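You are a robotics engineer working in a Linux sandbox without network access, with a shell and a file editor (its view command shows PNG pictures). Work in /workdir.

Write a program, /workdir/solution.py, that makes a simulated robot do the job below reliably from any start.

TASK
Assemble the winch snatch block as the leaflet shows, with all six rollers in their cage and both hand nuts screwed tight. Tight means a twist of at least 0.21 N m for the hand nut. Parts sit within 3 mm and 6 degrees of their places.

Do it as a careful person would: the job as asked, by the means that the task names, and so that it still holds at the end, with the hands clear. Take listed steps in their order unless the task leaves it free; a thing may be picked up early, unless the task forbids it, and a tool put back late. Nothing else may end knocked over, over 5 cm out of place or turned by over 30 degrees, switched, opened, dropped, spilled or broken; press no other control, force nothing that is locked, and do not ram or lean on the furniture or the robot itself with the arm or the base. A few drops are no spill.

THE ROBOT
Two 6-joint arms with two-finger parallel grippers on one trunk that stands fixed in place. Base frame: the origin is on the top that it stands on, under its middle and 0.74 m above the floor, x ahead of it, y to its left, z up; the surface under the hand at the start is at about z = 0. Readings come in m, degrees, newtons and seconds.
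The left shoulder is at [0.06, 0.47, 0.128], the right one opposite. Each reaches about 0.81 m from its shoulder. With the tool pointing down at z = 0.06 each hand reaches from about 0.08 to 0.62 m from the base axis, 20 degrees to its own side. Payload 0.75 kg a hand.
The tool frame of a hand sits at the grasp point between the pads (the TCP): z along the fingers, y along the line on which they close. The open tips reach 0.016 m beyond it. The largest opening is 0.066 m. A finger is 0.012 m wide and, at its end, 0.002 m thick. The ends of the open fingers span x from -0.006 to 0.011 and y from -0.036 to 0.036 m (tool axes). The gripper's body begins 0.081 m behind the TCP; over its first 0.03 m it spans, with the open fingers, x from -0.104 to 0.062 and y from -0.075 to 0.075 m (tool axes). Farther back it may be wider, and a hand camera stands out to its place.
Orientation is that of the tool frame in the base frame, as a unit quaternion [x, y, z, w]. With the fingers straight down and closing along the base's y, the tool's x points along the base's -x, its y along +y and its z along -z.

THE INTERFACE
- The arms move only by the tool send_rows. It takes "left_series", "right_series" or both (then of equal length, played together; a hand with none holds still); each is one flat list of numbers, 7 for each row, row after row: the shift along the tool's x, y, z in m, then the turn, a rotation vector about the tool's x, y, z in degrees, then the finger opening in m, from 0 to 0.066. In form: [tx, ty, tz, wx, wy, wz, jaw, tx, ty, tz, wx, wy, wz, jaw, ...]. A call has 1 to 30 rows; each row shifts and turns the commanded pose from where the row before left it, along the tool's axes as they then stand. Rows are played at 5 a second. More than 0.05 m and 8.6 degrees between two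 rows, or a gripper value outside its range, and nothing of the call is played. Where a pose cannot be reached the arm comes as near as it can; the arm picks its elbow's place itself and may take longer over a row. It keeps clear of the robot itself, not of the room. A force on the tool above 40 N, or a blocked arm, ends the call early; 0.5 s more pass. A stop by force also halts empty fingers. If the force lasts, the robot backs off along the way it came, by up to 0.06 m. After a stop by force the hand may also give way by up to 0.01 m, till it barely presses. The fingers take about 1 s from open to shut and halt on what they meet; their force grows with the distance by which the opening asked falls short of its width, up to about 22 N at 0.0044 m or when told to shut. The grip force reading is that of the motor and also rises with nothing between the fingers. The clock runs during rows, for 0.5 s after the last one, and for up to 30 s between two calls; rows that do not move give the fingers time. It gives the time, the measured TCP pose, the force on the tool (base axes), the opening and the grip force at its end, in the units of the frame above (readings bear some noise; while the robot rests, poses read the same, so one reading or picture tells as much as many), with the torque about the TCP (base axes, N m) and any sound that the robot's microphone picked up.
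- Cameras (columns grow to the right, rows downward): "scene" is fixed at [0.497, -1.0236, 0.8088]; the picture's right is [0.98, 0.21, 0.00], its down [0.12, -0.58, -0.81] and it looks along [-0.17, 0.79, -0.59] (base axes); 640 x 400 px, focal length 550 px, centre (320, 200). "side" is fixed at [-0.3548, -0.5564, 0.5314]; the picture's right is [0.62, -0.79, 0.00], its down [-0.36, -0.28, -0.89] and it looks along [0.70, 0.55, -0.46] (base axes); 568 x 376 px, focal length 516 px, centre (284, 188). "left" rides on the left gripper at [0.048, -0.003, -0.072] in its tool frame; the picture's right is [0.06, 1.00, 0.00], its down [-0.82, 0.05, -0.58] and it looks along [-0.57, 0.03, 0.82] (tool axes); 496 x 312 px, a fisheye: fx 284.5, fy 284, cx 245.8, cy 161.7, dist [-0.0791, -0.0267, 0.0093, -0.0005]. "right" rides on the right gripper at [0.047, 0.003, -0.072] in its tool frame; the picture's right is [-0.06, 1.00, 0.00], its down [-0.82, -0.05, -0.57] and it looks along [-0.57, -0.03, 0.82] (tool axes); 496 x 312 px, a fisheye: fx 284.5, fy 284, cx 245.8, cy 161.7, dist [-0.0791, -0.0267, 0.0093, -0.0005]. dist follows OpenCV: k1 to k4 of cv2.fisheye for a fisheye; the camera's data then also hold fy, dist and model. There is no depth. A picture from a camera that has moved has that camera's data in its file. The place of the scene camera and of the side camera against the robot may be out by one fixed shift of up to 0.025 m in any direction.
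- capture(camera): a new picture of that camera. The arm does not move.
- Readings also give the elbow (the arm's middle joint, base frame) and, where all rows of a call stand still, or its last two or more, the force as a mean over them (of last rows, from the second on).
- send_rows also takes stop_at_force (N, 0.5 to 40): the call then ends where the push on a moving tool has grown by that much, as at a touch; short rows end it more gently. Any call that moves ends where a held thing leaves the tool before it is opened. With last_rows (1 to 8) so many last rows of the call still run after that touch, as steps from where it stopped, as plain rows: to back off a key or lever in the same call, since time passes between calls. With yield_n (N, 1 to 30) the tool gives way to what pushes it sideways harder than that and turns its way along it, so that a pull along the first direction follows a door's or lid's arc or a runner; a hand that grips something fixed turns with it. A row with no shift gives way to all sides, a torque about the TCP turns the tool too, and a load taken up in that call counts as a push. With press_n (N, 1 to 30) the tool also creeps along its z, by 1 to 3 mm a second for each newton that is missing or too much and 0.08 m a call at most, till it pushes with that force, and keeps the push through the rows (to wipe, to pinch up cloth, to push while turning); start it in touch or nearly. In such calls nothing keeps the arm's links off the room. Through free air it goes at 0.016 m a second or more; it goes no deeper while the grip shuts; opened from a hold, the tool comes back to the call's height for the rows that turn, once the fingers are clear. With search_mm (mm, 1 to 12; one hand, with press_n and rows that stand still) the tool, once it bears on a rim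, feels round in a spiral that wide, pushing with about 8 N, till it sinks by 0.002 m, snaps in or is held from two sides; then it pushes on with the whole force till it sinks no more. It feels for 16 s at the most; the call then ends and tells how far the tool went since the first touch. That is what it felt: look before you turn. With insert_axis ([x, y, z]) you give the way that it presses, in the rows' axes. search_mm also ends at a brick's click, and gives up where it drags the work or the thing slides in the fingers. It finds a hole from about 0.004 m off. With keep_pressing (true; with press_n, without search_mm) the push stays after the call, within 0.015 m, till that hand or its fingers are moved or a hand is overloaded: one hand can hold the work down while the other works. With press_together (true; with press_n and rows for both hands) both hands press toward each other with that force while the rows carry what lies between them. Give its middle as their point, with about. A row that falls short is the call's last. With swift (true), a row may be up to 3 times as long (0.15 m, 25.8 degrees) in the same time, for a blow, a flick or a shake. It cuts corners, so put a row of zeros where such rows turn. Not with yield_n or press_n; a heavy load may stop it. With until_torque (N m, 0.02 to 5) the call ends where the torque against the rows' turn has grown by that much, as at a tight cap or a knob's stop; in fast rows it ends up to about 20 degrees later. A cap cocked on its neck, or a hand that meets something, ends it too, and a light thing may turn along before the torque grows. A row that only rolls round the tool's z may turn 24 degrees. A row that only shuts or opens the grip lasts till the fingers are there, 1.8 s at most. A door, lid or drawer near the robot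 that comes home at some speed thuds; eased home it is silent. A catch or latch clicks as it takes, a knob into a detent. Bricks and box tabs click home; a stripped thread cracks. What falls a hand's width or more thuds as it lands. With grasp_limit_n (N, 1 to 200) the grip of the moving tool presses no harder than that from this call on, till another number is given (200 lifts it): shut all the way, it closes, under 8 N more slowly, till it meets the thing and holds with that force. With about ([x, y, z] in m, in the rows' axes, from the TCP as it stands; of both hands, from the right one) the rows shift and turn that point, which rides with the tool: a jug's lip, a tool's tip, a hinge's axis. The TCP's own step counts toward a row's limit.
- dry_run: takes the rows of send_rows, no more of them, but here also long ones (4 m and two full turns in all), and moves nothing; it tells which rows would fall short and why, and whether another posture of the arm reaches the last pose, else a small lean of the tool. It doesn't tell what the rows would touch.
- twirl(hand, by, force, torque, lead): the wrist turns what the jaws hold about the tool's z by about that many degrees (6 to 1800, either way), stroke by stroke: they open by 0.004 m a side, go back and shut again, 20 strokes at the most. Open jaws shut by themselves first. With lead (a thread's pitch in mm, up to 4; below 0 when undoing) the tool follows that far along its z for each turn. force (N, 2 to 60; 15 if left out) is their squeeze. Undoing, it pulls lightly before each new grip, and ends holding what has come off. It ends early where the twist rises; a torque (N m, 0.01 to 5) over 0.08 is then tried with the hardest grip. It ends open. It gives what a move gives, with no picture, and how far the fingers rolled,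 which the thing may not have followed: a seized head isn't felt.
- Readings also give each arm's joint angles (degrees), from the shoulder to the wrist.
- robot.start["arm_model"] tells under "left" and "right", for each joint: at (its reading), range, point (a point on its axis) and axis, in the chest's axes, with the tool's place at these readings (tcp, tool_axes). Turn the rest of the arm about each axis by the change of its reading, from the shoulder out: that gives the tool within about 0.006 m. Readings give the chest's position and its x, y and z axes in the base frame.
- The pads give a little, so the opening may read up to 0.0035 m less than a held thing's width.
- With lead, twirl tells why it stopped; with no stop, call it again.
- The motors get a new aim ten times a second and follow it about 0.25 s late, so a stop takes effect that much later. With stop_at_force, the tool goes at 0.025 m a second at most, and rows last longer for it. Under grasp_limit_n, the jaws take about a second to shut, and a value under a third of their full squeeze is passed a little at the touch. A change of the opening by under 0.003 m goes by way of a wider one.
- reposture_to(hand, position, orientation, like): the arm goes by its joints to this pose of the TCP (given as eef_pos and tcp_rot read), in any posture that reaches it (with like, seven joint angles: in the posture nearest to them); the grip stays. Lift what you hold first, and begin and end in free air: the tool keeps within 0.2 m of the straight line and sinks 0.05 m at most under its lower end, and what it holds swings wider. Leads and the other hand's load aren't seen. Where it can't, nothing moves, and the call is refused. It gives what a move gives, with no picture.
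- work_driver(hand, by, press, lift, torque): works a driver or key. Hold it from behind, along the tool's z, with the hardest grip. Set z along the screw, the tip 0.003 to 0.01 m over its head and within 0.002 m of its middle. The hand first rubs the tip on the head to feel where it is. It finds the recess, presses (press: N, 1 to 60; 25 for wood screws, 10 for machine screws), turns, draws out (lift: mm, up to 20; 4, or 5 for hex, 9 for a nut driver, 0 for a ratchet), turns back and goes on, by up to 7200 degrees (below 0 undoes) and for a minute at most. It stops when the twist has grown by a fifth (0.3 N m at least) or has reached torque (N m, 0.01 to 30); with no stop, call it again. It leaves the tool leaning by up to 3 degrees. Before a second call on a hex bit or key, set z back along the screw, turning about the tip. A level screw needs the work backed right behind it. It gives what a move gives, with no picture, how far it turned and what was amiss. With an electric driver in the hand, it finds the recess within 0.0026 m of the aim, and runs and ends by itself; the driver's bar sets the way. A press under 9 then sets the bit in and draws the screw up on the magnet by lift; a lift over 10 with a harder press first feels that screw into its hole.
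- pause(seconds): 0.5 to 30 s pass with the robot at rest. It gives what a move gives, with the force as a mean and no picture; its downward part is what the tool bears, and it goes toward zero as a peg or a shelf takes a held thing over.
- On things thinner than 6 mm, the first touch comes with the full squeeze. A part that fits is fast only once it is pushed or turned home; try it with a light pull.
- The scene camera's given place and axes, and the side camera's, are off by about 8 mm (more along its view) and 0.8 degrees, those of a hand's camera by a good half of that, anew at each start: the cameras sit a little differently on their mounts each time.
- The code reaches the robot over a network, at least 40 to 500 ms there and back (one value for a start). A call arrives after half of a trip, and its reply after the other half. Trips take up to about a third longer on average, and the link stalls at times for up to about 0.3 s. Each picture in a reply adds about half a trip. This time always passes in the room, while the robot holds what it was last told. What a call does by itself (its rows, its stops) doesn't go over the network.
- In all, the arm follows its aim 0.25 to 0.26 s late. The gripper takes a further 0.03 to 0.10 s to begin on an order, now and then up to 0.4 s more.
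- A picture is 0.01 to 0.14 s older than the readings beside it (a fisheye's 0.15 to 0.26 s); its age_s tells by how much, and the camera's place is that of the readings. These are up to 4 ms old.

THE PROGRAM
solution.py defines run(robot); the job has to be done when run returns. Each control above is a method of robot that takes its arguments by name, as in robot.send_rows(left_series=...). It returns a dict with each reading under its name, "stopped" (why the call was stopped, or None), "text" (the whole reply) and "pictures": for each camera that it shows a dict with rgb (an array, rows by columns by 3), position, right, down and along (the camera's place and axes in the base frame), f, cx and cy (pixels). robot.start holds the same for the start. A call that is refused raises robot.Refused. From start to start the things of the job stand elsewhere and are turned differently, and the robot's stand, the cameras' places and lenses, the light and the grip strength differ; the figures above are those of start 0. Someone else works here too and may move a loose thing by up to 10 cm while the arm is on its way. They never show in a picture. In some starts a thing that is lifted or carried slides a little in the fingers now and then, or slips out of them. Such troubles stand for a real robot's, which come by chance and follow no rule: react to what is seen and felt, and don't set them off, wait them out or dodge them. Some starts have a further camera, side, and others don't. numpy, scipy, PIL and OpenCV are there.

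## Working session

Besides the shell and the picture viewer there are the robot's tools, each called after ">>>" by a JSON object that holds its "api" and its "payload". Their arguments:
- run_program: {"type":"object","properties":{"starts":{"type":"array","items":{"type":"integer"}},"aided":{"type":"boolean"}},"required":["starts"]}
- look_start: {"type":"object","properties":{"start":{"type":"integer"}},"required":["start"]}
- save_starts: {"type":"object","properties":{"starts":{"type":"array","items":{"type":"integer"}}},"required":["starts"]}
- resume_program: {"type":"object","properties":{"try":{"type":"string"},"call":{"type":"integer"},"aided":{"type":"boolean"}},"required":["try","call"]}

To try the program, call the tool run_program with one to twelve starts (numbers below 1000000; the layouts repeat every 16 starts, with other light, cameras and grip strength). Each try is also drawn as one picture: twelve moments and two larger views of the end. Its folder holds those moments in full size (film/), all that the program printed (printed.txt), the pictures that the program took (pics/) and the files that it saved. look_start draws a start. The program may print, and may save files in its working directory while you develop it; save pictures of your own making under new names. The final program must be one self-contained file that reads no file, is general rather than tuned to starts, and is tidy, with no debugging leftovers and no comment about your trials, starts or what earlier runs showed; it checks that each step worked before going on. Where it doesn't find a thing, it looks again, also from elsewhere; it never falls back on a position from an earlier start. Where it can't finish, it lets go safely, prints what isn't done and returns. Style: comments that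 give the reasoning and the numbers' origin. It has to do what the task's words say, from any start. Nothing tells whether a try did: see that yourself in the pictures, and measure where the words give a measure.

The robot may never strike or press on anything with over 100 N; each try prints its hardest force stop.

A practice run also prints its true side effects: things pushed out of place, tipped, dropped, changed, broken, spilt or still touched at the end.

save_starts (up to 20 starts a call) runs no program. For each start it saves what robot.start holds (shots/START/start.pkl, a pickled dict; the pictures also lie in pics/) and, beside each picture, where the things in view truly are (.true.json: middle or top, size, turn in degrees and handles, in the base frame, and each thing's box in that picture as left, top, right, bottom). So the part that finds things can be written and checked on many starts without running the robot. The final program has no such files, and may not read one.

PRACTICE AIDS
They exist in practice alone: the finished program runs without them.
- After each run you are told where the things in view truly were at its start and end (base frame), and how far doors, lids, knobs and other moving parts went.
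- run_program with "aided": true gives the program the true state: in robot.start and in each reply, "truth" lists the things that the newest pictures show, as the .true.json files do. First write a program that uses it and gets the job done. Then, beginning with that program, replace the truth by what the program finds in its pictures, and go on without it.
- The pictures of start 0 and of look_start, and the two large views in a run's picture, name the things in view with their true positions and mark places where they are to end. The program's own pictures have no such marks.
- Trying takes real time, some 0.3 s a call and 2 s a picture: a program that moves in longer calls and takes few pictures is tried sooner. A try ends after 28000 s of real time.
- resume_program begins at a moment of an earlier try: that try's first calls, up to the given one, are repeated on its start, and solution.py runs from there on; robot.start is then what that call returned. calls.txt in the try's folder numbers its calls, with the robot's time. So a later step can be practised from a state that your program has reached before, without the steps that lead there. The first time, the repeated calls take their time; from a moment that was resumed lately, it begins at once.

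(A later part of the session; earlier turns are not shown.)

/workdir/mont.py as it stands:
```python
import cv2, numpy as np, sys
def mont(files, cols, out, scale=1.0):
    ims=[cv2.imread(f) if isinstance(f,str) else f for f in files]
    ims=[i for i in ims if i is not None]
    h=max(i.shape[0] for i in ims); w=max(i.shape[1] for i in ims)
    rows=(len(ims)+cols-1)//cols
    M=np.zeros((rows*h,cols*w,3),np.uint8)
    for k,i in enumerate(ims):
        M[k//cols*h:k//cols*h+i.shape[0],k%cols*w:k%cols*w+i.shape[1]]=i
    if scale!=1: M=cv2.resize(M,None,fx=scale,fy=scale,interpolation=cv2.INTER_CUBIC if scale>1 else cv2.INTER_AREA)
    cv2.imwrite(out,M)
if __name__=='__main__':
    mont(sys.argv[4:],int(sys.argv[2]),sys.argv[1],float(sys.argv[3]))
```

>>> {"api": "run_program", "payload": {"starts": [81,86,89,90,91,92,93,94,95,96,97,98]}}

```text
start 81: the program ran to its end; ended at 1911 s after 1368 calls; force stops 0; side effects: none; picture: runs/029_start81/film.png
truly, at the start (base frame, m): lower cheek middle [0.242, 0.11, 0.031], turned 14.0 degrees; thrust washer middle [0.333, -0.133, 0.014], turned -90.0 degrees; thrust washer middle [0.333, -0.211, 0.014], turned -90.0 degrees; inner race middle [0.625, -0.188, 0.011], turned 90.0 degrees; rope sheave middle [0.3, 0.401, 0.015], turned -91.0 degrees; roller cage middle [0.445, 0.144, 0.01], turned -150.0 degrees; steel roller middle [0.493, -0.127, 0.014], turned -105.0 degrees; steel roller middle [0.404, -0.247, 0.014], turned 69.0 degrees; steel roller middle [0.179, -0.279, 0.01], turned 33.0 degrees; steel roller middle [0.456, -0.004, 0.01], turned -126.0 degrees; steel roller middle [0.303, -0.057, 0.01], turned -43.0 degrees; steel roller middle [0.187, -0.369, 0.01], turned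 76.0 degrees; spacer bush middle [0.628, -0.258, 0.015], turned 166.0 degrees; anchor eye middle [0.469, -0.206, 0.012], turned -90.0 degrees; upper cheek middle [0.434, 0.357, 0.024], turned -91.0 degrees; hand nut middle [0.442, 0.048, 0.009], turned 16.0 degrees
truly, at the end (base frame, m): lower cheek middle [0.241, 0.112, 0.031], turned 15.0 degrees; thrust washer middle [0.203, 0.101, 0.036], turned -88.0 degrees; thrust washer middle [0.203, 0.101, 0.01], turned -60.0 degrees; inner race middle [0.203, 0.101, 0.023], turned -120.0 degrees; rope sheave middle [0.203, 0.1, 0.023], turned -135.0 degrees; roller cage middle [0.203, 0.101, 0.022], turned -165.0 degrees; steel roller middle [0.219, 0.084, 0.023], turned -36.0 degrees; steel roller middle [0.209, 0.122, 0.023], turned 120.0 degrees; steel roller middle [0.188, 0.117, 0.023], turned -144.0 degrees; steel roller middle [0.224, 0.107, 0.024], turned 117.0 degrees; steel roller middle [0.197, 0.079, 0.023], turned 102.0 degrees; spacer bush middle [0.295, 0.126, 0.023], turned -121.0 degrees; anchor eye middle [0.329, 0.136, 0.015], turned 15.0 degrees; upper cheek middle [0.232, 0.109, 0.05], turned 15.0 degrees; hand nut middle [0.295, 0.127, 0.052], turned -21.0 degrees; hand nut middle [0.203, 0.102, 0.052], turned 60.0 degrees
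The snatch block is assembled, and both hand nuts are tight.

start 86: the program ran to its end; ended at 1397 s after 1218 calls; force stops 0; side effects: none; picture: runs/029_start86/film.png
truly, at the start (base frame, m): lower cheek middle [0.243, 0.03, 0.031], turned 7.0 degrees; thrust washer middle [0.333, -0.133, 0.014], turned -90.0 degrees; thrust washer middle [0.333, -0.211, 0.014], turned -90.0 degrees; inner race middle [0.316, -0.284, 0.015], turned 149.0 degrees; rope sheave middle [0.303, 0.397, 0.015], turned -90.0 degrees; roller cage middle [0.179, 0.202, 0.01], turned 78.0 degrees; steel roller middle [0.471, -0.02, 0.01], turned 91.0 degrees; steel roller middle [0.404, -0.217, 0.014], turned -159.0 degrees; steel roller middle [0.405, -0.156, 0.014], turned -94.0 degrees; steel roller middle [0.176, -0.104, 0.01], turned 25.0 degrees; steel roller middle [0.309, -0.376, 0.01], turned 30.0 degrees; steel roller middle [0.18, -0.248, 0.01], turned 55.0 degrees; spacer bush middle [0.466, 0.135, 0.015], turned 67.0 degrees; anchor eye middle [0.469, -0.206, 0.012], turned -90.0 degrees; upper cheek middle [0.437, 0.354, 0.024], turned -90.0 degrees; hand nut middle [0.417, 0.028, 0.009], turned -165.0 degrees
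truly, at the end (base frame, m): lower cheek middle [0.243, 0.03, 0.031], turned 7.0 degrees; thrust washer middle [0.205, 0.026, 0.036], turned -68.0 degrees; thrust washer middle [0.204, 0.025, 0.01], turned -53.0 degrees; inner race middle [0.204, 0.025, 0.023], turned 171.0 degrees; rope sheave middle [0.203, 0.026, 0.023], turned -142.0 degrees; roller cage middle [0.203, 0.026, 0.022], turned 68.0 degrees; steel roller middle [0.225, 0.029, 0.024], turned 53.0 degrees; steel roller middle [0.195, 0.005, 0.023], turned -122.0 degrees; steel roller middle [0.211, 0.046, 0.024], turned -69.0 degrees; steel roller middle [0.216, 0.008, 0.024], turned 84.0 degrees; steel roller middle [0.19, 0.043, 0.023], turned 125.0 degrees; steel roller middle [0.181, 0.023, 0.023], turned 3.0 degrees; spacer bush middle [0.299, 0.037, 0.023], turned -38.0 degrees; anchor eye middle [0.334, 0.041, 0.015], turned 7.0 degrees; upper cheek middle [0.234, 0.029, 0.05], turned 7.0 degrees; hand nut middle [0.299, 0.037, 0.052], turned 106.0 degrees
Trying again, as the left arm stopped: stopped in row 9 (left hand): the held thing left the tool; the commanded pose is now the measured one.
The snatch block is assembled, and both hand nuts are tight.

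start 89: the program ran to its end; ended at 1629 s after 1229 calls; force stops 0; side effects: none; picture: runs/029_start89/film.png
truly, at the start (base frame, m): lower cheek middle [0.286, 0.088, 0.031], turned 57.0 degrees; thrust washer middle [0.333, -0.133, 0.014], turned -90.0 degrees; thrust washer middle [0.333, -0.211, 0.014], turned -90.0 degrees; inner race middle [0.389, -0.058, 0.011], turned -87.0 degrees; rope sheave middle [0.303, 0.397, 0.015], turned -90.0 degrees; roller cage middle [0.181, 0.312, 0.01], turned 139.0 degrees; steel roller middle [0.226, -0.214, 0.01], turned 31.0 degrees; steel roller middle [0.483, 0.167, 0.01], turned 19.0 degrees; steel roller middle [0.203, -0.073, 0.01], turned -64.0 degrees; steel roller middle [0.426, 0.024, 0.01], turned 102.0 degrees; steel roller middle [0.385, -0.186, 0.014], turned -33.0 degrees; steel roller middle [0.35, -0.286, 0.014], turned -42.0 degrees; spacer bush middle [0.457, -0.033, 0.015], turned -10.0 degrees; anchor eye middle [0.46, -0.198, 0.012], turned 92.0 degrees; upper cheek middle [0.485, 0.406, 0.024], turned 173.0 degrees; hand nut middle [0.152, -0.065, 0.009], turned 25.0 degrees
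truly, at the end (base frame, m): lower cheek middle [0.286, 0.089, 0.031], turned 58.0 degrees; thrust washer middle [0.265, 0.057, 0.036], turned -47.0 degrees; thrust washer middle [0.265, 0.057, 0.01], turned -78.0 degrees; inner race middle [0.265, 0.057, 0.023], turned -89.0 degrees; rope sheave middle [0.265, 0.056, 0.023], turned -137.0 degrees; roller cage middle [0.265, 0.056, 0.022], turned 118.0 degrees; steel roller middle [0.288, 0.054, 0.023], turned -152.0 degrees; steel roller middle [0.275, 0.037, 0.023], turned 38.0 degrees; steel roller middle [0.254, 0.037, 0.023], turned -67.0 degrees; steel roller middle [0.276, 0.076, 0.024], turned -30.0 degrees; steel roller middle [0.254, 0.075, 0.023], turned 35.0 degrees; steel roller middle [0.242, 0.058, 0.023], turned -13.0 degrees; spacer bush middle [0.316, 0.137, 0.023], turned 27.0 degrees; anchor eye middle [0.335, 0.167, 0.015], turned 56.0 degrees; upper cheek middle [0.281, 0.081, 0.05], turned 58.0 degrees; hand nut middle [0.265, 0.056, 0.052], turned -5.0 degrees
Trying again, as the roller is not where it was.
The snatch block is assembled, and both hand nuts are tight.

start 90: the program ran to its end; ended at 2719 s after 2004 calls; force stops 0; side effects: none; picture: runs/029_start90/film.png
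truly, at the start (base frame, m): lower cheek middle [0.243, 0.083, 0.031], turned -107.0 degrees; thrust washer middle [0.333, -0.133, 0.014], turned -90.0 degrees; thrust washer middle [0.333, -0.211, 0.014], turned -90.0 degrees; inner race middle [0.122, -0.322, 0.011], turned 113.0 degrees; rope sheave middle [0.301, 0.407, 0.015], turned -92.0 degrees; roller cage middle [0.396, 0.126, 0.01], turned -49.0 degrees; steel roller middle [0.282, -0.078, 0.01], turned -117.0 degrees; steel roller middle [0.424, -0.058, 0.01], turned 135.0 degrees; steel roller middle [0.228, -0.099, 0.01], turned -23.0 degrees; steel roller middle [0.325, -0.346, 0.01], turned 153.0 degrees; steel roller middle [0.318, -0.39, 0.01], turned 78.0 degrees; steel roller middle [0.209, -0.163, 0.01], turned -174.0 degrees; spacer bush middle [0.453, -0.01, 0.015], turned 33.0 degrees; anchor eye middle [0.469, -0.206, 0.012], turned -90.0 degrees; upper cheek middle [0.433, 0.358, 0.024], turned -92.0 degrees; hand nut middle [0.162, -0.225, 0.009], turned -22.0 degrees
truly, at the end (base frame, m): lower cheek middle [0.243, 0.083, 0.031], turned -107.0 degrees; thrust washer middle [0.254, 0.12, 0.01], turned 73.0 degrees; thrust washer middle [0.255, 0.12, 0.036], turned -135.0 degrees; inner race middle [0.255, 0.119, 0.023], turned 175.0 degrees; rope sheave middle [0.255, 0.12, 0.023], turned -138.0 degrees; roller cage middle [0.255, 0.12, 0.022], turned -45.0 degrees; steel roller middle [0.239, 0.135, 0.023], turned -87.0 degrees; steel roller middle [0.276, 0.125, 0.023], turned -135.0 degrees; steel roller middle [0.233, 0.115, 0.024], turned -8.0 degrees; steel roller middle [0.27, 0.104, 0.023], turned 150.0 degrees; steel roller middle [0.26, 0.142, 0.023], turned -168.0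 degrees; spacer bush middle [0.226, 0.029, 0.023], turned 16.0 degrees; anchor eye middle [0.215, -0.005, 0.015], turned -108.0 degrees; upper cheek middle [0.246, 0.091, 0.05], turned -107.0 degrees; hand nut middle [0.255, 0.12, 0.052], turned -59.0 degrees; hand nut middle [0.226, 0.029, 0.052], turned -43.0 degrees
Trying again, as the right arm stopped: stopped in row 8 (right hand): the held thing left the tool; the commanded pose is now the measured one.
Trying again, as the left arm stopped: stopped in row 1 (left hand): the held thing left the tool; the commanded pose is now the measured one.
Trying again, as the washer is not where it was.
Trying again, as the left arm stopped: stopped in row 11 (left hand): the held thing left the tool; the commanded pose is now the measured one.
Trying again, as the hand nut is not to be seen in its seat.
Trying again, as the hand nut is not to be seen in its seat.
Trying again, as the hand nut is not to be seen in its seat.
Trying again, as the hand nut is not to be seen in its seat.
Trying again, as the left arm stopped: stopped in row 1 (left hand): the held thing left the tool; the commanded pose is now the measured one.
Trying again, as the hand nut is not to be seen in its seat.
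Trying again, as the hand nut is not to be seen in its seat.
Stopped, as the hand nut is not to be seen in its seat. Not done: put in the hand nut, tighten the hand nut, check the first nut.

start 91: the program ran to its end; ended at 1634 s after 1437 calls; force stops 0; side effects: none; picture: runs/029_start91/film.png
truly, at the start (base frame, m): lower cheek middle [0.383, 0.1, 0.031], turned 90.0 degrees; thrust washer middle [0.333, -0.133, 0.014], turned -90.0 degrees; thrust washer middle [0.333, -0.211, 0.014], turned -90.0 degrees; inner race middle [0.445, -0.287, 0.015], turned 46.0 degrees; rope sheave middle [0.176, 0.239, 0.011], turned 103.0 degrees; roller cage middle [0.189, 0.063, 0.01], turned -88.0 degrees; steel roller middle [0.226, -0.273, 0.01], turned 52.0 degrees; steel roller middle [0.463, -0.124, 0.014], turned -94.0 degrees; steel roller middle [0.323, -0.038, 0.01], turned -165.0 degrees; steel roller middle [0.438, -0.029, 0.01], turned -43.0 degrees; steel roller middle [0.233, -0.351, 0.01], turned 90.0 degrees; steel roller middle [0.459, -0.182, 0.014], turned 25.0 degrees; spacer bush middle [0.532, -0.261, 0.015], turned -108.0 degrees; anchor eye middle [0.134, -0.038, 0.008], turned -150.0 degrees; upper cheek middle [0.428, 0.364, 0.024], turned -88.0 degrees; hand nut middle [0.342, -0.398, 0.009], turned 52.0 degrees
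truly, at the end (base frame, m): lower cheek middle [0.383, 0.1, 0.031], turned 90.0 degrees; thrust washer middle [0.383, 0.061, 0.01], turned -120.0 degrees; thrust washer middle [0.383, 0.06, 0.036], turned -15.0 degrees; inner race middle [0.383, 0.061, 0.023], turned 34.0 degrees; rope sheave middle [0.383, 0.061, 0.023], turned 119.0 degrees; roller cage middle [0.383, 0.061, 0.022], turned -30.0 degrees; steel roller middle [0.403, 0.072, 0.024], turned -124.0 degrees; steel roller middle [0.364, 0.049, 0.023], turned -92.0 degrees; steel roller middle [0.364, 0.072, 0.024], turned -169.0 degrees; steel roller middle [0.383, 0.083, 0.024], turned -70.0 degrees; steel roller middle [0.401, 0.05, 0.023], turned 149.0 degrees; steel roller middle [0.383, 0.039, 0.023], turned 65.0 degrees; spacer bush middle [0.383, 0.155, 0.023], turned -22.0 degrees; anchor eye middle [0.383, 0.191, 0.018], turned 90.0 degrees; upper cheek middle [0.383, 0.091, 0.05], turned 90.0 degrees; hand nut middle [0.383, 0.156, 0.052], turned 143.0 degrees
Trying again, as the inner race is not where it was.
The snatch block is assembled, and both hand nuts are tight.

start 92: the program ran to its end; ended at 2669 s after 1695 calls; force stops 0; side effects: none; picture: runs/029_start92/film.png
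truly, at the start (base frame, m): lower cheek middle [0.394, 0.052, 0.031], turned -100.0 degrees; thrust washer middle [0.333, -0.133, 0.014], turned -90.0 degrees; thrust washer middle [0.333, -0.211, 0.014], turned -90.0 degrees; inner race middle [0.458, -0.191, 0.015], turned -101.0 degrees; rope sheave middle [0.303, 0.397, 0.015], turned -90.0 degrees; roller cage middle [0.197, 0.154, 0.01], turned -126.0 degrees; steel roller middle [0.503, 0.129, 0.01], turned 70.0 degrees; steel roller middle [0.27, -0.095, 0.014], turned 170.0 degrees; steel roller middle [0.502, -0.03, 0.01], turned 131.0 degrees; steel roller middle [0.175, -0.292, 0.01], turned 84.0 degrees; steel roller middle [0.48, -0.361, 0.01], turned -75.0 degrees; steel roller middle [0.462, -0.312, 0.014], turned 28.0 degrees; spacer bush middle [0.196, -0.15, 0.015], turned 115.0 degrees; anchor eye middle [0.568, -0.258, 0.008], turned -84.0 degrees; upper cheek middle [0.437, 0.354, 0.024], turned -90.0 degrees; hand nut middle [0.399, -0.238, 0.013], turned -139.0 degrees
truly, at the end (base frame, m): lower cheek middle [0.375, 0.088, 0.031], turned -111.0 degrees; thrust washer middle [0.389, 0.124, 0.01], turned -112.0 degrees; thrust washer middle [0.389, 0.124, 0.036], turned -55.0 degrees; inner race middle [0.389, 0.124, 0.023], turned -46.0 degrees; rope sheave middle [0.389, 0.125, 0.023], turned -125.0 degrees; roller cage middle [0.389, 0.124, 0.022], turned -112.0 degrees; steel roller middle [0.376, 0.141, 0.023], turned -161.0 degrees; steel roller middle [0.367, 0.12, 0.023], turned -126.0 degrees; steel roller middle [0.398, 0.145, 0.023], turned 41.0 degrees; steel roller middle [0.381, 0.104, 0.023], turned 75.0 degrees; steel roller middle [0.412, 0.127, 0.023], turned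 53.0 degrees; steel roller middle [0.404, 0.107, 0.023], turned 63.0 degrees; spacer bush middle [0.355, 0.035, 0.023], turned 159.0 degrees; anchor eye middle [0.343, 0.002, 0.015], turned -110.0 degrees; upper cheek middle [0.378, 0.097, 0.05], turned -111.0 degrees; hand nut middle [0.355, 0.035, 0.052], turned -103.0 degrees
Trying again, as the washer is not where it was.
The snatch block is assembled, and both hand nuts are tight.

start 93: the program ran to its end; ended at 1827 s after 1478 calls; force stops 0; side effects: none; picture: runs/029_start93/film.png
truly, at the start (base frame, m): lower cheek middle [0.357, 0.1, 0.031], turned 2.0 degrees; thrust washer middle [0.333, -0.133, 0.014], turned -90.0 degrees; thrust washer middle [0.333, -0.211, 0.014], turned -90.0 degrees; inner race middle [0.18, -0.318, 0.011], turned 56.0 degrees; rope sheave middle [0.182, 0.173, 0.011], turned 6.0 degrees; roller cage middle [0.299, 0.434, 0.014], turned -51.0 degrees; steel roller middle [0.338, -0.054, 0.01], turned -80.0 degrees; steel roller middle [0.223, -0.148, 0.01], turned -55.0 degrees; steel roller middle [0.194, 0.062, 0.01], turned -57.0 degrees; steel roller middle [0.423, 0.009, 0.01], turned -140.0 degrees; steel roller middle [0.191, -0.116, 0.01], turned -45.0 degrees; steel roller middle [0.257, -0.073, 0.01], turned -142.0 degrees; spacer bush middle [0.528, -0.186, 0.015], turned 16.0 degrees; anchor eye middle [0.469, -0.206, 0.012], turned -90.0 degrees; upper cheek middle [0.413, 0.277, 0.024], turned 10.0 degrees; hand nut middle [0.304, -0.348, 0.009], turned -65.0 degrees
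truly, at the end (base frame, m): lower cheek middle [0.357, 0.1, 0.031], turned 2.0 degrees; thrust washer middle [0.318, 0.099, 0.036], turned -57.0 degrees; thrust washer middle [0.317, 0.099, 0.01], turned 2.0 degrees; inner race middle [0.318, 0.098, 0.023], turned 167.0 degrees; rope sheave middle [0.318, 0.098, 0.023], turned 23.0 degrees; roller cage middle [0.318, 0.099, 0.022], turned -117.0 degrees; steel roller middle [0.34, 0.101, 0.024], turned -24.0 degrees; steel roller middle [0.308, 0.078, 0.023], turned 7.0 degrees; steel roller middle [0.33, 0.08, 0.023], turned -38.0 degrees; steel roller middle [0.306, 0.117, 0.023], turned -156.0 degrees; steel roller middle [0.328, 0.118, 0.023], turned -75.0 degrees; steel roller middle [0.296, 0.097, 0.023], turned 129.0 degrees; spacer bush middle [0.413, 0.102, 0.023], turned 39.0 degrees; anchor eye middle [0.448, 0.105, 0.015], turned 3.0 degrees; upper cheek middle [0.348, 0.1, 0.05], turned 2.0 degrees; hand nut middle [0.413, 0.103, 0.052], turned -35.0 degrees
Trying again, as the right arm stopped: stopped in row 8 (right hand): the held thing left the tool; the commanded pose is now the measured one.
Trying again, as the left arm stopped: stopped in row 1 (left hand): the held thing left the tool; the commanded pose is now the measured one.
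Trying again, as the left arm stopped: stopped in row 1 (left hand): the held thing left the tool; the commanded pose is now the measured one.
The snatch block is assembled, and both hand nuts are tight.

start 94: the program ran to its end; ended at 1783 s after 1551 calls; force stops 0; side effects: none; picture: runs/029_start94/film.png
truly, at the start (base frame, m): lower cheek middle [0.318, 0.131, 0.031], turned 176.0 degrees; thrust washer middle [0.333, -0.133, 0.014], turned -90.0 degrees; thrust washer middle [0.333, -0.211, 0.014], turned -90.0 degrees; inner race middle [0.315, -0.067, 0.011], turned 173.0 degrees; rope sheave middle [0.302, 0.415, 0.015], turned -91.0 degrees; roller cage middle [0.266, 0.312, 0.014], turned -11.0 degrees; steel roller middle [0.315, -0.404, 0.01], turned -71.0 degrees; steel roller middle [0.098, -0.144, 0.01], turned 161.0 degrees; steel roller middle [0.188, -0.097, 0.01], turned -8.0 degrees; steel roller middle [0.217, -0.006, 0.01], turned -15.0 degrees; steel roller middle [0.465, -0.062, 0.006], turned -176.0 degrees; steel roller middle [0.444, -0.158, 0.014], turned -81.0 degrees; spacer bush middle [0.403, -0.199, 0.019], turned -87.0 degrees; anchor eye middle [0.463, -0.258, 0.012], turned 93.0 degrees; upper cheek middle [0.435, 0.371, 0.024], turned -91.0 degrees; hand nut middle [0.421, -0.419, 0.009], turned -164.0 degrees
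truly, at the end (base frame, m): lower cheek middle [0.318, 0.131, 0.031], turned 176.0 degrees; thrust washer middle [0.356, 0.128, 0.01], turned -39.0 degrees; thrust washer middle [0.357, 0.129, 0.036], turned -19.0 degrees; inner race middle [0.357, 0.128, 0.023], turned -133.0 degrees; rope sheave middle [0.357, 0.128, 0.023], turned -139.0 degrees; roller cage middle [0.357, 0.128, 0.022], turned -66.0 degrees; steel roller middle [0.345, 0.11, 0.023], turned -68.0 degrees; steel roller middle [0.335, 0.13, 0.024], turned -151.0 degrees; steel roller middle [0.348, 0.149, 0.023], turned -12.0 degrees; steel roller middle [0.366, 0.108, 0.023], turned -4.0 degrees; steel roller middle [0.37, 0.146, 0.023], turned 81.0 degrees; steel roller middle [0.378, 0.127, 0.023], turned -30.0 degrees; spacer bush middle [0.261, 0.135, 0.023], turned -58.0 degrees; anchor eye middle [0.226, 0.138, 0.015], turned 175.0 degrees; upper cheek middle [0.326, 0.13, 0.05], turned 176.0 degrees; hand nut middle [0.262, 0.135, 0.052], turned -88.0 degrees
Trying again, as the roller is not where it was.
Trying again, as the left arm stopped: stopped in row 7 (left hand): the held thing left the tool; the commanded pose is now the measured one.
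The snatch block is assembled, and both hand nuts are tight.

start 95: the program ran to its end; ended at 1845 s after 1518 calls; force stops 0; side effects: none; picture: runs/029_start95/film.png
truly, at the start (base frame, m): lower cheek middle [0.32, 0.109, 0.031], turned -89.0 degrees; thrust washer middle [0.333, -0.133, 0.014], turned -90.0 degrees; thrust washer middle [0.333, -0.211, 0.014], turned -90.0 degrees; inner race middle [0.325, -0.376, 0.011], turned 37.0 degrees; rope sheave middle [0.297, 0.339, 0.015], turned -14.0 degrees; roller cage middle [0.194, 0.182, 0.01], turned -178.0 degrees; steel roller middle [0.592, -0.199, 0.01], turned -138.0 degrees; steel roller middle [0.204, -0.184, 0.01], turned -9.0 degrees; steel roller middle [0.5, -0.365, 0.01], turned -163.0 degrees; steel roller middle [0.309, -0.261, 0.014], turned 89.0 degrees; steel roller middle [0.223, 0.01, 0.01], turned -165.0 degrees; steel roller middle [0.142, -0.246, 0.01], turned 0.0 degrees; spacer bush middle [0.278, -0.055, 0.015], turned -83.0 degrees; anchor eye middle [0.434, -0.159, 0.012], turned -116.0 degrees; upper cheek middle [0.486, 0.374, 0.024], turned 0.0 degrees; hand nut middle [0.266, -0.387, 0.009], turned -100.0 degrees
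truly, at the end (base frame, m): lower cheek middle [0.32, 0.108, 0.031], turned -89.0 degrees; thrust washer middle [0.319, 0.147, 0.036], turned -45.0 degrees; thrust washer middle [0.319, 0.148, 0.01], turned 45.0 degrees; inner race middle [0.319, 0.147, 0.023], turned 124.0 degrees; rope sheave middle [0.32, 0.146, 0.023], turned -45.0 degrees; roller cage middle [0.32, 0.147, 0.022], turned -148.0 degrees; steel roller middle [0.3, 0.158, 0.023], turned -101.0 degrees; steel roller middle [0.34, 0.137, 0.023], turned -34.0 degrees; steel roller middle [0.322, 0.124, 0.024], turned 106.0 degrees; steel roller middle [0.301, 0.135, 0.023], turned 145.0 degrees; steel roller middle [0.338, 0.159, 0.023], turned 105.0 degrees; spacer bush middle [0.321, 0.052, 0.023], turned -103.0 degrees; anchor eye middle [0.321, 0.016, 0.015], turned -89.0 degrees; upper cheek middle [0.319, 0.117, 0.05], turned -89.0 degrees; hand nut middle [0.321, 0.052, 0.052], turned 144.0 degrees; hand nut middle [0.319, 0.147, 0.052], turned -131.0 degrees
Trying again, as the right arm stopped: stopped in row 13 (right hand): the held thing left the tool; the commanded pose is now the measured one.
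Trying again, as the left arm stopped: stopped in row 25 (left hand): the held thing left the tool; the commanded pose is now the measured one.
Trying again, as the right arm stopped: stopped in row 7 (right hand): the held thing left the tool; the commanded pose is now the measured one.
The snatch block is assembled, and both hand nuts are tight.

start 96: the program ran to its end; ended at 1934 s after 1273 calls; force stops 0; side effects: none; picture: runs/029_start96/film.png
truly, at the start (base frame, m): lower cheek middle [0.198, 0.082, 0.031], turned -149.0 degrees; thrust washer middle [0.333, -0.133, 0.014], turned -90.0 degrees; thrust washer middle [0.333, -0.211, 0.014], turned -90.0 degrees; inner race middle [0.492, -0.219, 0.015], turned 173.0 degrees; rope sheave middle [0.303, 0.397, 0.015], turned -90.0 degrees; roller cage middle [0.421, 0.13, 0.01], turned 149.0 degrees; steel roller middle [0.456, -0.124, 0.014], turned -21.0 degrees; steel roller middle [0.321, -0.062, 0.01], turned -143.0 degrees; steel roller middle [0.322, -0.307, 0.014], turned 67.0 degrees; steel roller middle [0.196, -0.268, 0.01], turned -83.0 degrees; steel roller middle [0.222, -0.065, 0.01], turned -144.0 degrees; steel roller middle [0.299, -0.36, 0.01], turned -139.0 degrees; spacer bush middle [0.134, -0.269, 0.015], turned -171.0 degrees; anchor eye middle [0.12, -0.16, 0.008], turned -143.0 degrees; upper cheek middle [0.437, 0.354, 0.024], turned -90.0 degrees; hand nut middle [0.57, -0.202, 0.009], turned 167.0 degrees
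truly, at the end (base frame, m): lower cheek middle [0.198, 0.082, 0.031], turned -149.0 degrees; thrust washer middle [0.232, 0.102, 0.036], turned -120.0 degrees; thrust washer middle [0.232, 0.102, 0.01], turned -30.0 degrees; inner race middle [0.231, 0.102, 0.023], turned -128.0 degrees; rope sheave middle [0.231, 0.101, 0.023], turned -134.0 degrees; roller cage middle [0.231, 0.102, 0.022], turned 90.0 degrees; spacer bush middle [0.15, 0.054, 0.023], turned -134.0 degrees; anchor eye middle [0.12, 0.036, 0.015], turned -149.0 degrees; upper cheek middle [0.206, 0.087, 0.05], turned -149.0 degrees; hand nut middle [0.15, 0.054, 0.052], turned -4.0 degrees; hand nut middle [0.232, 0.102, 0.052], turned 123.0 degrees; orange t-shirt middle [0.331, 0.574, 0.036], its own corners (two of the hem, then the upper outer ends) [[0.253, 0.62, 0.006], [0.422, 0.627, 0.007], [0.383, 0.587, 0.006], [0.305, 0.568, 0.005]], the middle of its top edge [0.42, 0.539, 0.017], 18% lying open; sheave tray middle [0.375, 0.352, 0.006], turned -90.0 degrees; t-shirt basket middle [0.33, 0.662, 0.03], turned 180.0 degrees; green t-shirt middle [0.32, 0.729, 0.041], its own corners (two of the hem, then the upper outer ends) [[0.422, 0.729, 0.006], [0.29, 0.746, 0.006], [0.295, 0.673, 0.005], [0.356, 0.748, 0.024]], the middle of its top edge [0.395, 0.722, 0.023], 16% lying open; roller tray middle [0.375, -0.205, 0.006], turned -90.0 degrees
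The snatch block is assembled, and both hand nuts are tight.

start 97: the program ran to its end; ended at 2099 s after 1627 calls; force stops 0; side effects: none; picture: runs/029_start97/film.png
truly, at the start (base frame, m): lower cheek middle [0.242, 0.11, 0.031], turned 14.0 degrees; thrust washer middle [0.333, -0.133, 0.014], turned -90.0 degrees; thrust washer middle [0.333, -0.211, 0.014], turned -90.0 degrees; inner race middle [0.625, -0.188, 0.011], turned 90.0 degrees; rope sheave middle [0.3, 0.401, 0.015], turned -91.0 degrees; roller cage middle [0.446, 0.144, 0.01], turned -150.0 degrees; steel roller middle [0.493, -0.127, 0.014], turned -105.0 degrees; steel roller middle [0.404, -0.247, 0.014], turned 69.0 degrees; steel roller middle [0.179, -0.279, 0.01], turned 33.0 degrees; steel roller middle [0.456, -0.004, 0.01], turned -126.0 degrees; steel roller middle [0.303, -0.057, 0.01], turned -43.0 degrees; steel roller middle [0.187, -0.369, 0.01], turned 76.0 degrees; spacer bush middle [0.628, -0.259, 0.015], turned 166.0 degrees; anchor eye middle [0.469, -0.206, 0.012], turned -90.0 degrees; upper cheek middle [0.434, 0.357, 0.024], turned -91.0 degrees; hand nut middle [0.443, 0.048, 0.009], turned 16.0 degrees
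truly, at the end (base frame, m): lower cheek middle [0.241, 0.105, 0.031], turned 16.0 degrees; thrust washer middle [0.204, 0.093, 0.036], turned -133.0 degrees; thrust washer middle [0.204, 0.095, 0.01], turned -59.0 degrees; inner race middle [0.204, 0.094, 0.023], turned 45.0 degrees; rope sheave middle [0.204, 0.094, 0.023], turned -134.0 degrees; steel roller middle [0.183, 0.087, 0.023], turned -14.0 degrees; steel roller middle [0.187, 0.109, 0.023], turned -106.0 degrees; steel roller middle [0.225, 0.102, 0.023], turned 147.0 degrees; steel roller middle [0.21, 0.116, 0.023], turned 12.0 degrees; steel roller middle [0.221, 0.079, 0.023], turned 163.0 degrees; spacer bush middle [0.295, 0.121, 0.023], turned -74.0 degrees; anchor eye middle [0.329, 0.131, 0.015], turned 17.0 degrees; upper cheek middle [0.233, 0.102, 0.05], turned 16.0 degrees; hand nut middle [0.295, 0.121, 0.052], turned -21.0 degrees; hand nut middle [0.203, 0.094, 0.052], turned 59.0 degrees; orange t-shirt middle [0.331, 0.574, 0.036], its own corners (two of the hem, then the upper outer ends) [[0.253, 0.62, 0.006], [0.422, 0.627, 0.007], [0.383, 0.587, 0.006], [0.305, 0.568, 0.005]], the middle of its top edge [0.42, 0.539, 0.017], 18% lying open
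Trying again, as the inner race is not where it was.
Trying again, as the right arm stopped: stopped in row 7 (right hand): the held thing left the tool; the commanded pose is now the measured one.
Trying again, as the roller does not go in.
The snatch block is assembled, and both hand nuts are tight.

start 98: the program ran to its end; ended at 2060 s after 1498 calls; force stops 0; side effects: none; picture: runs/029_start98/film.png
truly, at the start (base frame, m): lower cheek middle [0.301, 0.083, 0.031], turned -100.0 degrees; thrust washer middle [0.333, -0.133, 0.014], turned -90.0 degrees; thrust washer middle [0.333, -0.211, 0.014], turned -90.0 degrees; inner race middle [0.43, -0.035, 0.011], turned 90.0 degrees; rope sheave middle [0.292, 0.384, 0.015], turned -89.0 degrees; roller cage middle [0.451, 0.102, 0.01], turned 83.0 degrees; steel roller middle [0.574, -0.237, 0.01], turned -124.0 degrees; steel roller middle [0.485, -0.301, 0.014], turned -4.0 degrees; steel roller middle [0.197, -0.131, 0.01], turned 97.0 degrees; steel roller middle [0.181, 0.055, 0.01], turned 176.0 degrees; steel roller middle [0.228, -0.157, 0.01], turned -6.0 degrees; steel roller middle [0.326, -0.379, 0.01], turned 169.0 degrees; spacer bush middle [0.418, 0.177, 0.015], turned 161.0 degrees; anchor eye middle [0.469, -0.206, 0.012], turned -90.0 degrees; upper cheek middle [0.504, 0.371, 0.024], turned -1.0 degrees; hand nut middle [0.176, -0.276, 0.009], turned -124.0 degrees
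truly, at the end (base frame, m): lower cheek middle [0.3, 0.084, 0.031], turned -100.0 degrees; thrust washer middle [0.306, 0.123, 0.01], turned -40.0 degrees; thrust washer middle [0.306, 0.122, 0.036], turned -41.0 degrees; inner race middle [0.306, 0.122, 0.023], turned 124.0 degrees; rope sheave middle [0.307, 0.122, 0.023], turned -114.0 degrees; roller cage middle [0.307, 0.122, 0.022], turned 80.0 degrees; steel roller middle [0.324, 0.109, 0.023], turned 62.0 degrees; steel roller middle [0.31, 0.143, 0.023], turned -40.0 degrees; steel roller middle [0.328, 0.13, 0.023], turned 149.0 degrees; steel roller middle [0.286, 0.114, 0.023], turned -88.0 degrees; steel roller middle [0.289, 0.136, 0.023], turned 115.0 degrees; steel roller middle [0.304, 0.1, 0.024], turned -151.0 degrees; spacer bush middle [0.29, 0.028, 0.023], turned 140.0 degrees; anchor eye middle [0.283, -0.007, 0.015], turned -100.0 degrees; upper cheek middle [0.301, 0.092, 0.05], turned -100.0 degrees; hand nut middle [0.29, 0.029, 0.052], turned -92.0 degrees
Trying again, as the roller is not where it was.
The snatch block is assembled, and both hand nuts are tight.
```

```bash
cd /workdir; cat dev/raw.py; grep -n "stopped\|left the tool" runs/029_start90/calls.txt | cut -c1-160 | head; grep -n capture runs/029_start90/calls.txt | tail -100 | awk -F: '{printf "%s ", $1}'; head -3 runs/029_start90/calls.txt | cut -c1-200
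```

```text
# raw.py RUN cols scale call... : montage of a tidy run's own pictures (by call number in calls.txt)
import sys,glob,cv2,re; sys.path.insert(0,'/workdir')
from mont import mont
def pics(run):
    d='/workdir/runs/'+run
    calls=[int(l.split()[0]) for l in open(d+'/calls.txt') if 'capture' in l]
    fs=sorted((f for f in glob.glob(d+'/pics/*.png') if not f.split('/')[-1].startswith('000')),key=lambda f:int(f.split('/')[-1].split('_')[0]))
    return dict(zip(calls,fs))
if __name__=='__main__':
    P=pics(sys.argv[1]); ims=[]
    for n in map(int,sys.argv[4:]):
        im=cv2.imread(P[n])[20:280,106:386].copy(); cv2.putText(im,str(n),(5,15),0,.5,(0,255,255),1); ims.append(im)
    mont(ims,int(sys.argv[2]),'/workdir/v/a.png',float(sys.argv[3]))
1290 1301 1311 1321 1331 1341 1351 1361 1379 1393 1398 1403 1420 1433 1437 1441 1445 1449 1455 1460 1465 1470 1475 1480 1485 1502 1516 1520 1524 1528 1532 1538 1543 1548 1553 1558 1563 1568 1586 1595 1609 1613 1617 1621 1627 1632 1637 1642 1647 1652 1657 1675 1688 1692 1696 1700 1706 1711 1716 1721 1726 1731 1736 1757 1762 1767 1772 1777 1782 1787 1805 1818 1822 1826 1830 1834 1840 1845 1850 1855 1860 1867 1872 1890 1904 1908 1912 1916 1924 1929 1934 1939 1944 1951 1956 1975 1988 1992 1996 2000 1 0.2 s dry_run
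2 2.5 s send_rows
3 2.8 s dry_run
```

```bash
cd /workdir && python3 dev/raw.py 029_start90 4 1.4 1379 1393 1398 1403 1420 1433 1437 1441 1445 1455 1460 1485
```

```text
(no output)
```

View /workdir/v/a.png

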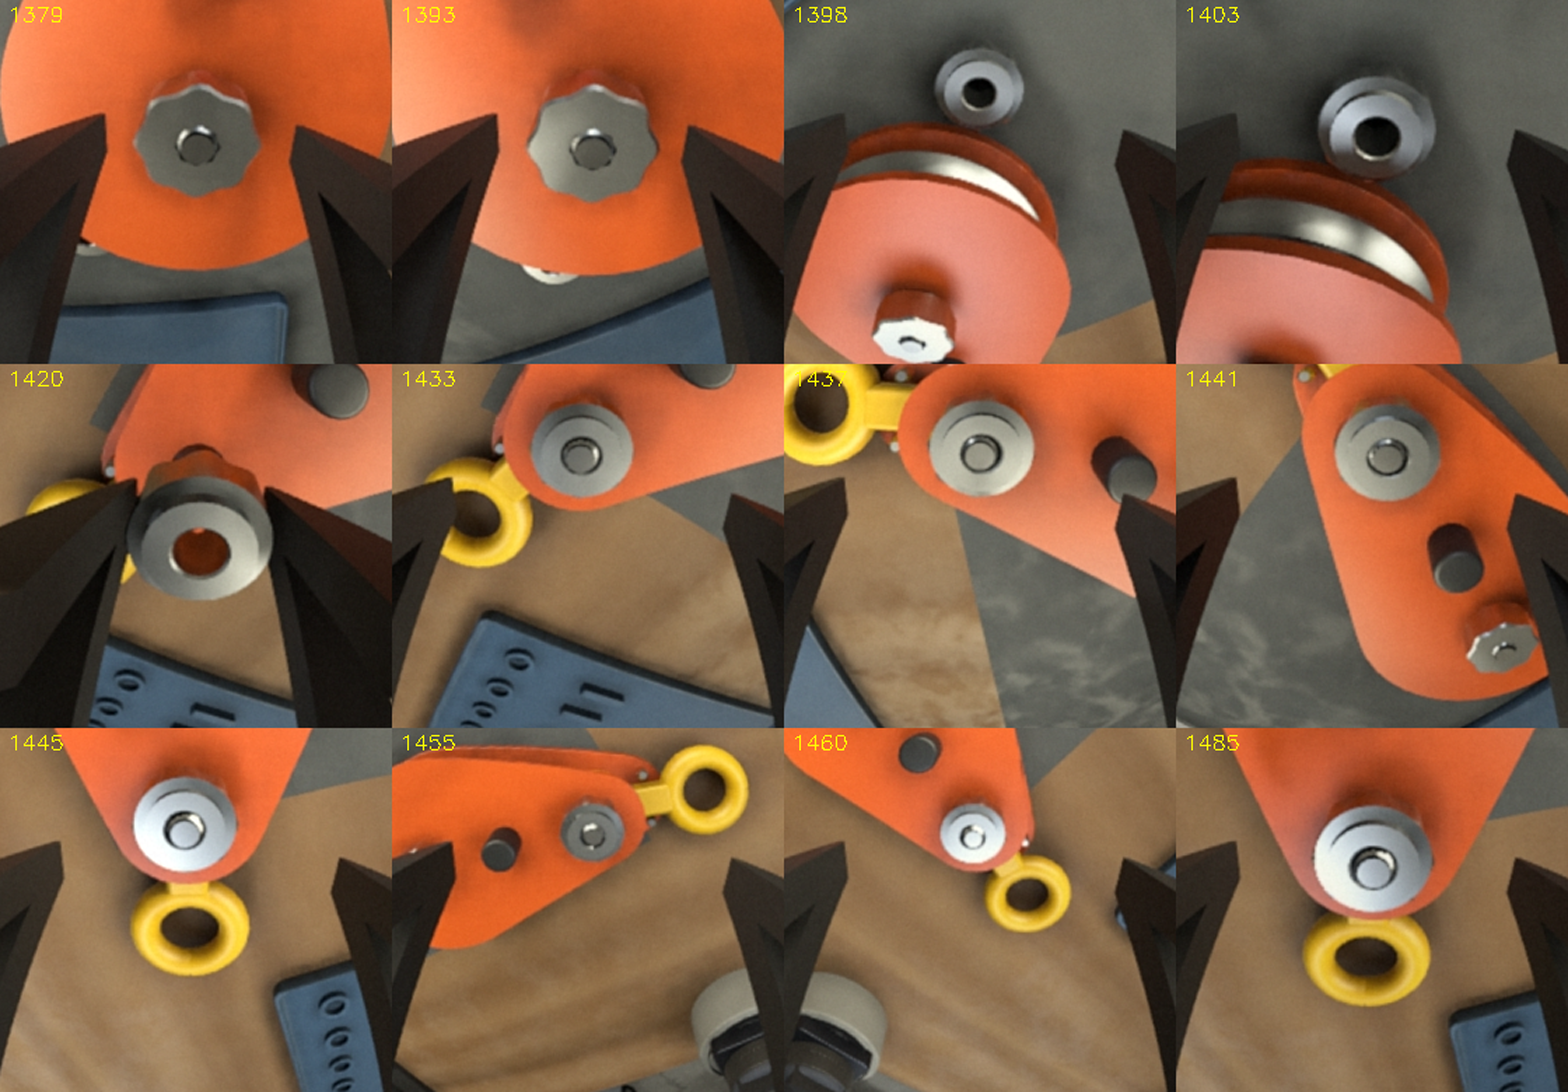

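```bash
cd /workdir; cat dev/src/45_search.py; sed -n '/    def outline/,/    def find_edges/p' dev/src/30_view.py; sed -n '/^def edge_equations/,/^def fit_mount/p' dev/src/40_fit.py; cat dev/h_drop.py; cat dev/h_asm.py
```

```text
# ------------------------------------------------------------------ searching for parts

class Search:
    """Looks for parts in an area, in several pictures at once.

    Laid onto the plane of a part's top face, the pictures agree on that face's rim,
    while stains, shadows and reflections fall apart and fade in the mean.
    """

    def __init__(self, views, area=BENCH):
        self.views, self.area, self.fields = views, np.array(area).astype(int), {}

    def field(self, z):
        z = 2 * round(z / 2)
        if z not in self.fields:
            total = np.zeros((*self.area[1, ::-1], 2), np.float32)
            count = np.full((*self.area[1, ::-1], 1), 0.5, np.float32)   # one picture is weak proof
            for view in self.views:
                window, colours, valid = view.plan(self.area, z)
                total[window] += edge_field(colours, view.grain, 0.9) * valid[..., None]
                count[window] += valid[..., None]
            self.fields[z] = (total / count * 127).astype(np.int8)
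        return self.fields[z].astype(np.float32) / 127

    def likeness(self, edges, level):
        """A map of how well these edges match, for each place of their origin."""
        spots, normals = seen_from_above(edges)
        half = int(abs(spots).max()) + 2
        result = 0
        for z in np.unique(edges[:, 2]):
            kernel, chosen = np.zeros((2 * half + 1, 2 * half + 1, 2), np.float32), edges[:, 2] == z
            x, y = np.round(spots[chosen] + half).astype(int).T
            np.add.at(kernel, (y, x), doubled(normals[chosen]) / len(edges))
            field = self.field(level + z)
            result = result + sum(cv2.filter2D(field[..., i], -1, kernel[..., i],
                                               borderType=cv2.BORDER_CONSTANT) for i in (0, 1))
        return result

    def best_turn(self, shape, position):
        turns = np.arange(0, shape.period + 1e-3, 1.5 / shape.radius)
        scores = np.zeros(len(turns))
        for z in np.unique(shape.top_view[:, 2]):
            field, edges = self.field(position[2] + z), shape.top_view[shape.top_view[:, 2] == z]
            for i, turn in enumerate(turns):
                spots, normals = seen_from_above(turned(edges, turn))
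                found = sample(field, [spots + position[:2] - self.area[0]])[0]
                scores[i] += (found * doubled(normals)).sum()
        return turns[scores.argmax()]

    def guesses(self, shape, levels, known=()):
        """Likely poses at these heights, best first, away from the known parts."""
        maps = np.array([np.max([self.likeness(edges, level) for edges in shape.patterns], axis=0)
                         for level in levels])
        best = maps.max(axis=0) * open_bench(self.area)
        while best.max() > 0.12:
            y, x = np.unravel_index(best.argmax(), best.shape)
            cv2.circle(best, (int(x), int(y)), max(8, int(shape.tubes[0, 3] / 2)), 0, -1)
            position = np.r_[self.area[0] + (x, y), levels[maps[:, y, x].argmax()]]
            if not any(part.covers(position, 4) for part in known):
                turn = self.best_turn(shape, position) if shape.period else 0
                yield Part(shape, pose(position, rot_z(turn)))

    def fit(self, part, known, freedom, reaches=()):
        """Fits a guess to all the pictures that show it."""
        views = [view for view in self.views if view.faces(part.position, part.shape.radius)]
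        if views:
            refine(part, views, freedom, known, (*reaches, 4, 2.5, 1.5))
            if part.shape is not part.shape.upright:
                # A lying part mirrors the bench and has a faint outline, but it glints: its
                # novelty is 40 or more, where that of a stain or a rim is about 10.
                novelty = np.median([view.novelty(part) for view in views])
                part.evidence += min((novelty - 28) / 150, 0.15)
        return part

    def perched(self, shape, known):
        """Matches for a part that has fallen onto a rim or another part, and may lie aslant."""
        for part in itertools.islice(self.guesses(shape, range(0, 44, 4)), 20):
            # A level guess is right along the axis of the tilt; each round fits more of the rim.
            self.fit(part, known, spread(6, 8, 12), (8, 8, 8, 6, 6, 4))
            part.evidence -= 0.1   # with so much freedom, chance matches get better too
            if not part.merges_with(known):
                yield part

    def find(self, shape, count, known=(), height=1.5, doubt=lambda place: 0, dropped=False):
        """Up to so many parts of this shape, best first once marked down for their places."""
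        tries, found = 2 * count + (3 if shape is shape.upright else 10), []
        candidates = [self.fit(part, known, spread(3, height))
                      for part in itertools.islice(self.guesses(shape, shape.levels, known), tries)]
        candidates += self.perched(shape, known) if dropped else []
        for part in candidates:
            part.evidence -= doubt(part.position)
        for part in sorted(candidates, key=lambda part: -part.evidence):
            if not any(other.covers(part.position, 4) for other in found):
                found.append(part)
        return found[:count]
    def outline(self, edges, frame):
        """Where edge points of a body lie: in space, in the picture, and the normals there."""
        points, tangents = apply(frame, edges[:, :3]), edges[:, 3:6] @ frame[:3, :3].T
        aside = np.cross(points - self.camera[:3, 3], tangents)
        points = points + aside * (edges[:, 6] / length(aside))[:, None]
        pixels = self.project(points)
        normals = (self.project(points + 0.1 * tangents) - pixels)[:, ::-1] * (1, -1)
        return points, pixels, normals / (length(normals)[:, None] + 1e-9)

    def visible_outline(self, part, others=()):
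        """The same for those edge points that neither fingers nor parts hide."""
        points, pixels, normals = self.outline(part.shape.edges, part.pose)
        seen = np.flatnonzero(sample(self.clear, pixels[None])[0])
        sights = self.camera[:3, 3] - points[seen]
        steps = np.r_[1:10:1.5, 10:90:3][:, None, None]
        on_the_way = points[seen] + steps * sights / length(sights)[:, None]
        # Near its start a line of sight may graze the body that it sets out from.
        free, graze = np.ones(len(seen), bool), np.where(steps[..., 0] < 9, 0.7, 0)
        for body in {part, *others}:
            gap = apart(body.pose, part.pose) - body.shape.radius - part.shape.radius
            if len(seen) and gap < 30:
                free &= (body.distance(on_the_way) > -graze).all(axis=0)
        return points[seen[free]], pixels[seen[free]], normals[seen[free]]

    def find_edges(self, pixels, normals, reach):
def edge_equations(view, part, others, reach, pivot):
    """For each visible edge point: how far off it is found, how clearly, and how its
    picture moves with a twist of the part about the pivot."""
    points, pixels, normals = view.visible_outline(part, others)
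    if not len(points):
        return np.zeros(0), np.zeros(0), np.zeros((0, 6))
    shifted = view.project(points + 0.01 * np.eye(3)[:, None])
    by_shift = ((shifted - pixels) * normals).sum(axis=-1).T / 0.01
    return (*view.find_edges(pixels, normals, reach),
            np.c_[by_shift, np.cross(points - pivot, by_shift)])


def robust_step(slopes, misses, weights, scale, stiffness, pull):
    """Least squares that discounts misses beyond "scale", tied to "pull" by a prior."""
    step = np.zeros(len(pull))
    for widen in (3, 1.7, 1, 1):
        trust = weights / (1 + ((misses - slopes @ step) / (scale * widen)) ** 2)
        information = slopes.T @ (slopes * trust[:, None]) + stiffness
        step = np.linalg.solve(information, slopes.T @ (trust * misses) + stiffness @ pull)
    return step


def carry(parts, frame):
    """Gives the first part this pose, and takes the others along."""
    move = frame @ inverse(parts[0].pose)
    for part in parts[1:]:
        part.pose = move @ part.pose
    parts[0].pose = frame


def refine(part, views, freedom, others=(), reaches=(4, 2.5, 1.5), riders=()):
    """Fits a part's pose to the edges in the pictures; gives the share of edges found.

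    Riders are parts that move with it, and whose edges count too.
    """
    expected, bodies = part.pose, [part, *riders]
    for reach in reaches:
        misses, clarity, slopes = map(np.concatenate, zip(
            *(edge_equations(view, body, others, reach, part.position)
              for view in views for body in bodies)))
        step = robust_step(slopes, misses, clarity, reach / 4, np.diag(freedom ** -2),
                           twist_between(part.pose, expected))
        carry(bodies, nudged(part.pose, step))
    # An edge is found to within 0.8 pixels, and chamfers blur its place by 0.3 mm.
    leeway = np.hypot(0.8, 0.3 * length(slopes[:, :3]))
    found = clarity * np.exp(-((misses - slopes @ step) / leeway) ** 2)
    # A part of which little is in view cannot earn full support.
    part.support = found.sum() / max(len(found), min(0.4 * len(part.shape.edges), 50))
    part.evidence = found.sum() / (len(found) + len(part.shape.edges))
    return part.support


def edge_field(colours, grain, blur):
    """Each pixel's edge direction as a doubled-angle vector, of length 1 on a clear edge.

    Doubling the angle makes light-on-dark and dark-on-light alike, as steel requires.
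    """
    smooth = cv2.GaussianBlur(colours, (0, 0), blur)
    gx, gy = (cv2.Sobel(smooth, cv2.CV_32F, *d, scale=1 / 8) for d in ((1, 0), (0, 1)))
    xx, yy, xy = (cv2.transform(a * b, np.ones((1, 3))) for a, b in ((gx, gx), (gy, gy), (gx, gy)))
    return np.dstack([xx - yy, 2 * xy]) / (xx + yy + np.float32(2 * grain / blur) ** 2)[..., None]


def doubled(normals):
    return np.c_[normals[:, 0] ** 2 - normals[:, 1] ** 2, 2 * normals[:, 0] * normals[:, 1]]


def shift_scores(view, points, normals, shifts, blur, clear=1):
    """How well an outline matches the picture's edges after each of these shifts in space."""
    field = edge_field(view.colours.astype(np.float32) / LEVELS, view.grain, blur)
    found = sample(field * np.atleast_3d(np.float32(clear)), view.project(points + shifts[:, None]))
    return (found * doubled(normals)).sum(axis=(1, 2))


def lattice(extents, step):
    return np.array(list(itertools.product(
        *(step * np.arange(-(extent // step), extent // step + 1) for extent in extents))))


# -------------------------------------------------------------------------- calibration

def fit_mount(arm, views):
# practice only: drops parts on awkward places, to exercise the recovery
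_fetch=Handler.fetch; RNG=[None]; DONE=set(); P_DROP=0.4
def _fetch2(self,part,place,leans):
    arm=_fetch(self,part,place,leans)
    if RNG[0] is None: RNG[0]=np.random.default_rng(int(abs(self.robot.start['pictures']['scene']['position'][0])*1e6))
    g=RNG[0]; k=len(self.block)
    if k in DONE: return arm
    DONE.add(k)
    if g.uniform()>(P_DROP if part.shape is ROLLER else P_DROP*.6) or part.shape is CAGE: return arm
    for _ in range(300):
        kind=g.choice(['rim','edge','block','part','bare'],p=[.3,.25,.15,.15,.15]); r=min(part.shape.radius,40); j=g.uniform(-r,r,3)*(.7,.7,0)
        rest=[p for p in self.loose if p is not part]
        if kind=='rim': at=apply(self.trays[g.integers(2)].pose,g.choice(TRAY.edges)[:3])+j
        elif kind=='edge': at=apply(self.block[0].pose,g.choice(LOWER_CHEEK.edges[LOWER_CHEEK.edges[:,2]==8])[:3])+j
        elif kind=='block': at=apply(self.block[0].pose,(g.uniform(-45,110),g.uniform(-40,40),0))
        elif kind=='part' and rest: at=rest[g.integers(len(rest))].position+j
        else: at=np.r_[g.uniform(150,450),g.uniform(-50,250),0]
        mid=np.r_[part.shape.edges[:,:2].mean(0),0]
        rad,bear=arm.polar(pose(at))[:2]; h=arm.from_polar(rad,bear,TRAVEL-10,arm.polar(arm.plan)[3],*arm.polar(arm.plan)[4:])
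        h=pose((at-apply(h@arm.held,mid))*(1,1,0))@h
        if at[0]<470 and at[1]<440 and rating(arm,h,(OPEN,),())<np.inf and self.allowed(arm,h): break
    self.travel(arm,h); note('DROP',None,[],part.shape.name,kind,at)
    arm.jaw=min(OPEN,GRIPS[part.shape][0]+12); p=arm.polar(h); p[1]+=g.choice([-1,1])*60/p[0]
    arm.follow(arm.way([arm.from_polar(*p)],16),rest=3); arm.follow(arm.way([h],25))
    raise Setback('dropped on purpose')
Handler.fetch=_fetch2
_tasks=Assembler.tasks
Assembler.tasks=lambda self:[t for t in _tasks(self)][:-4]
_print=print
def print(*a,**k):
    if k or not str(a[0]).startswith('Trying'): _print(*[str(x)[:110] if not k else x for x in a],**k)
_ps=Assembler.persist; NT=[0]
def _persist(self,task):
    _ps(self,task); save_state(self,'stock' if not NT[0] else f't{NT[0]}'); NT[0]+=1
Assembler.persist=_persist
def main(robot):
    pickle.dump(robot.start,open('start.pkl','wb'))
    real_run(Counting(robot))
```

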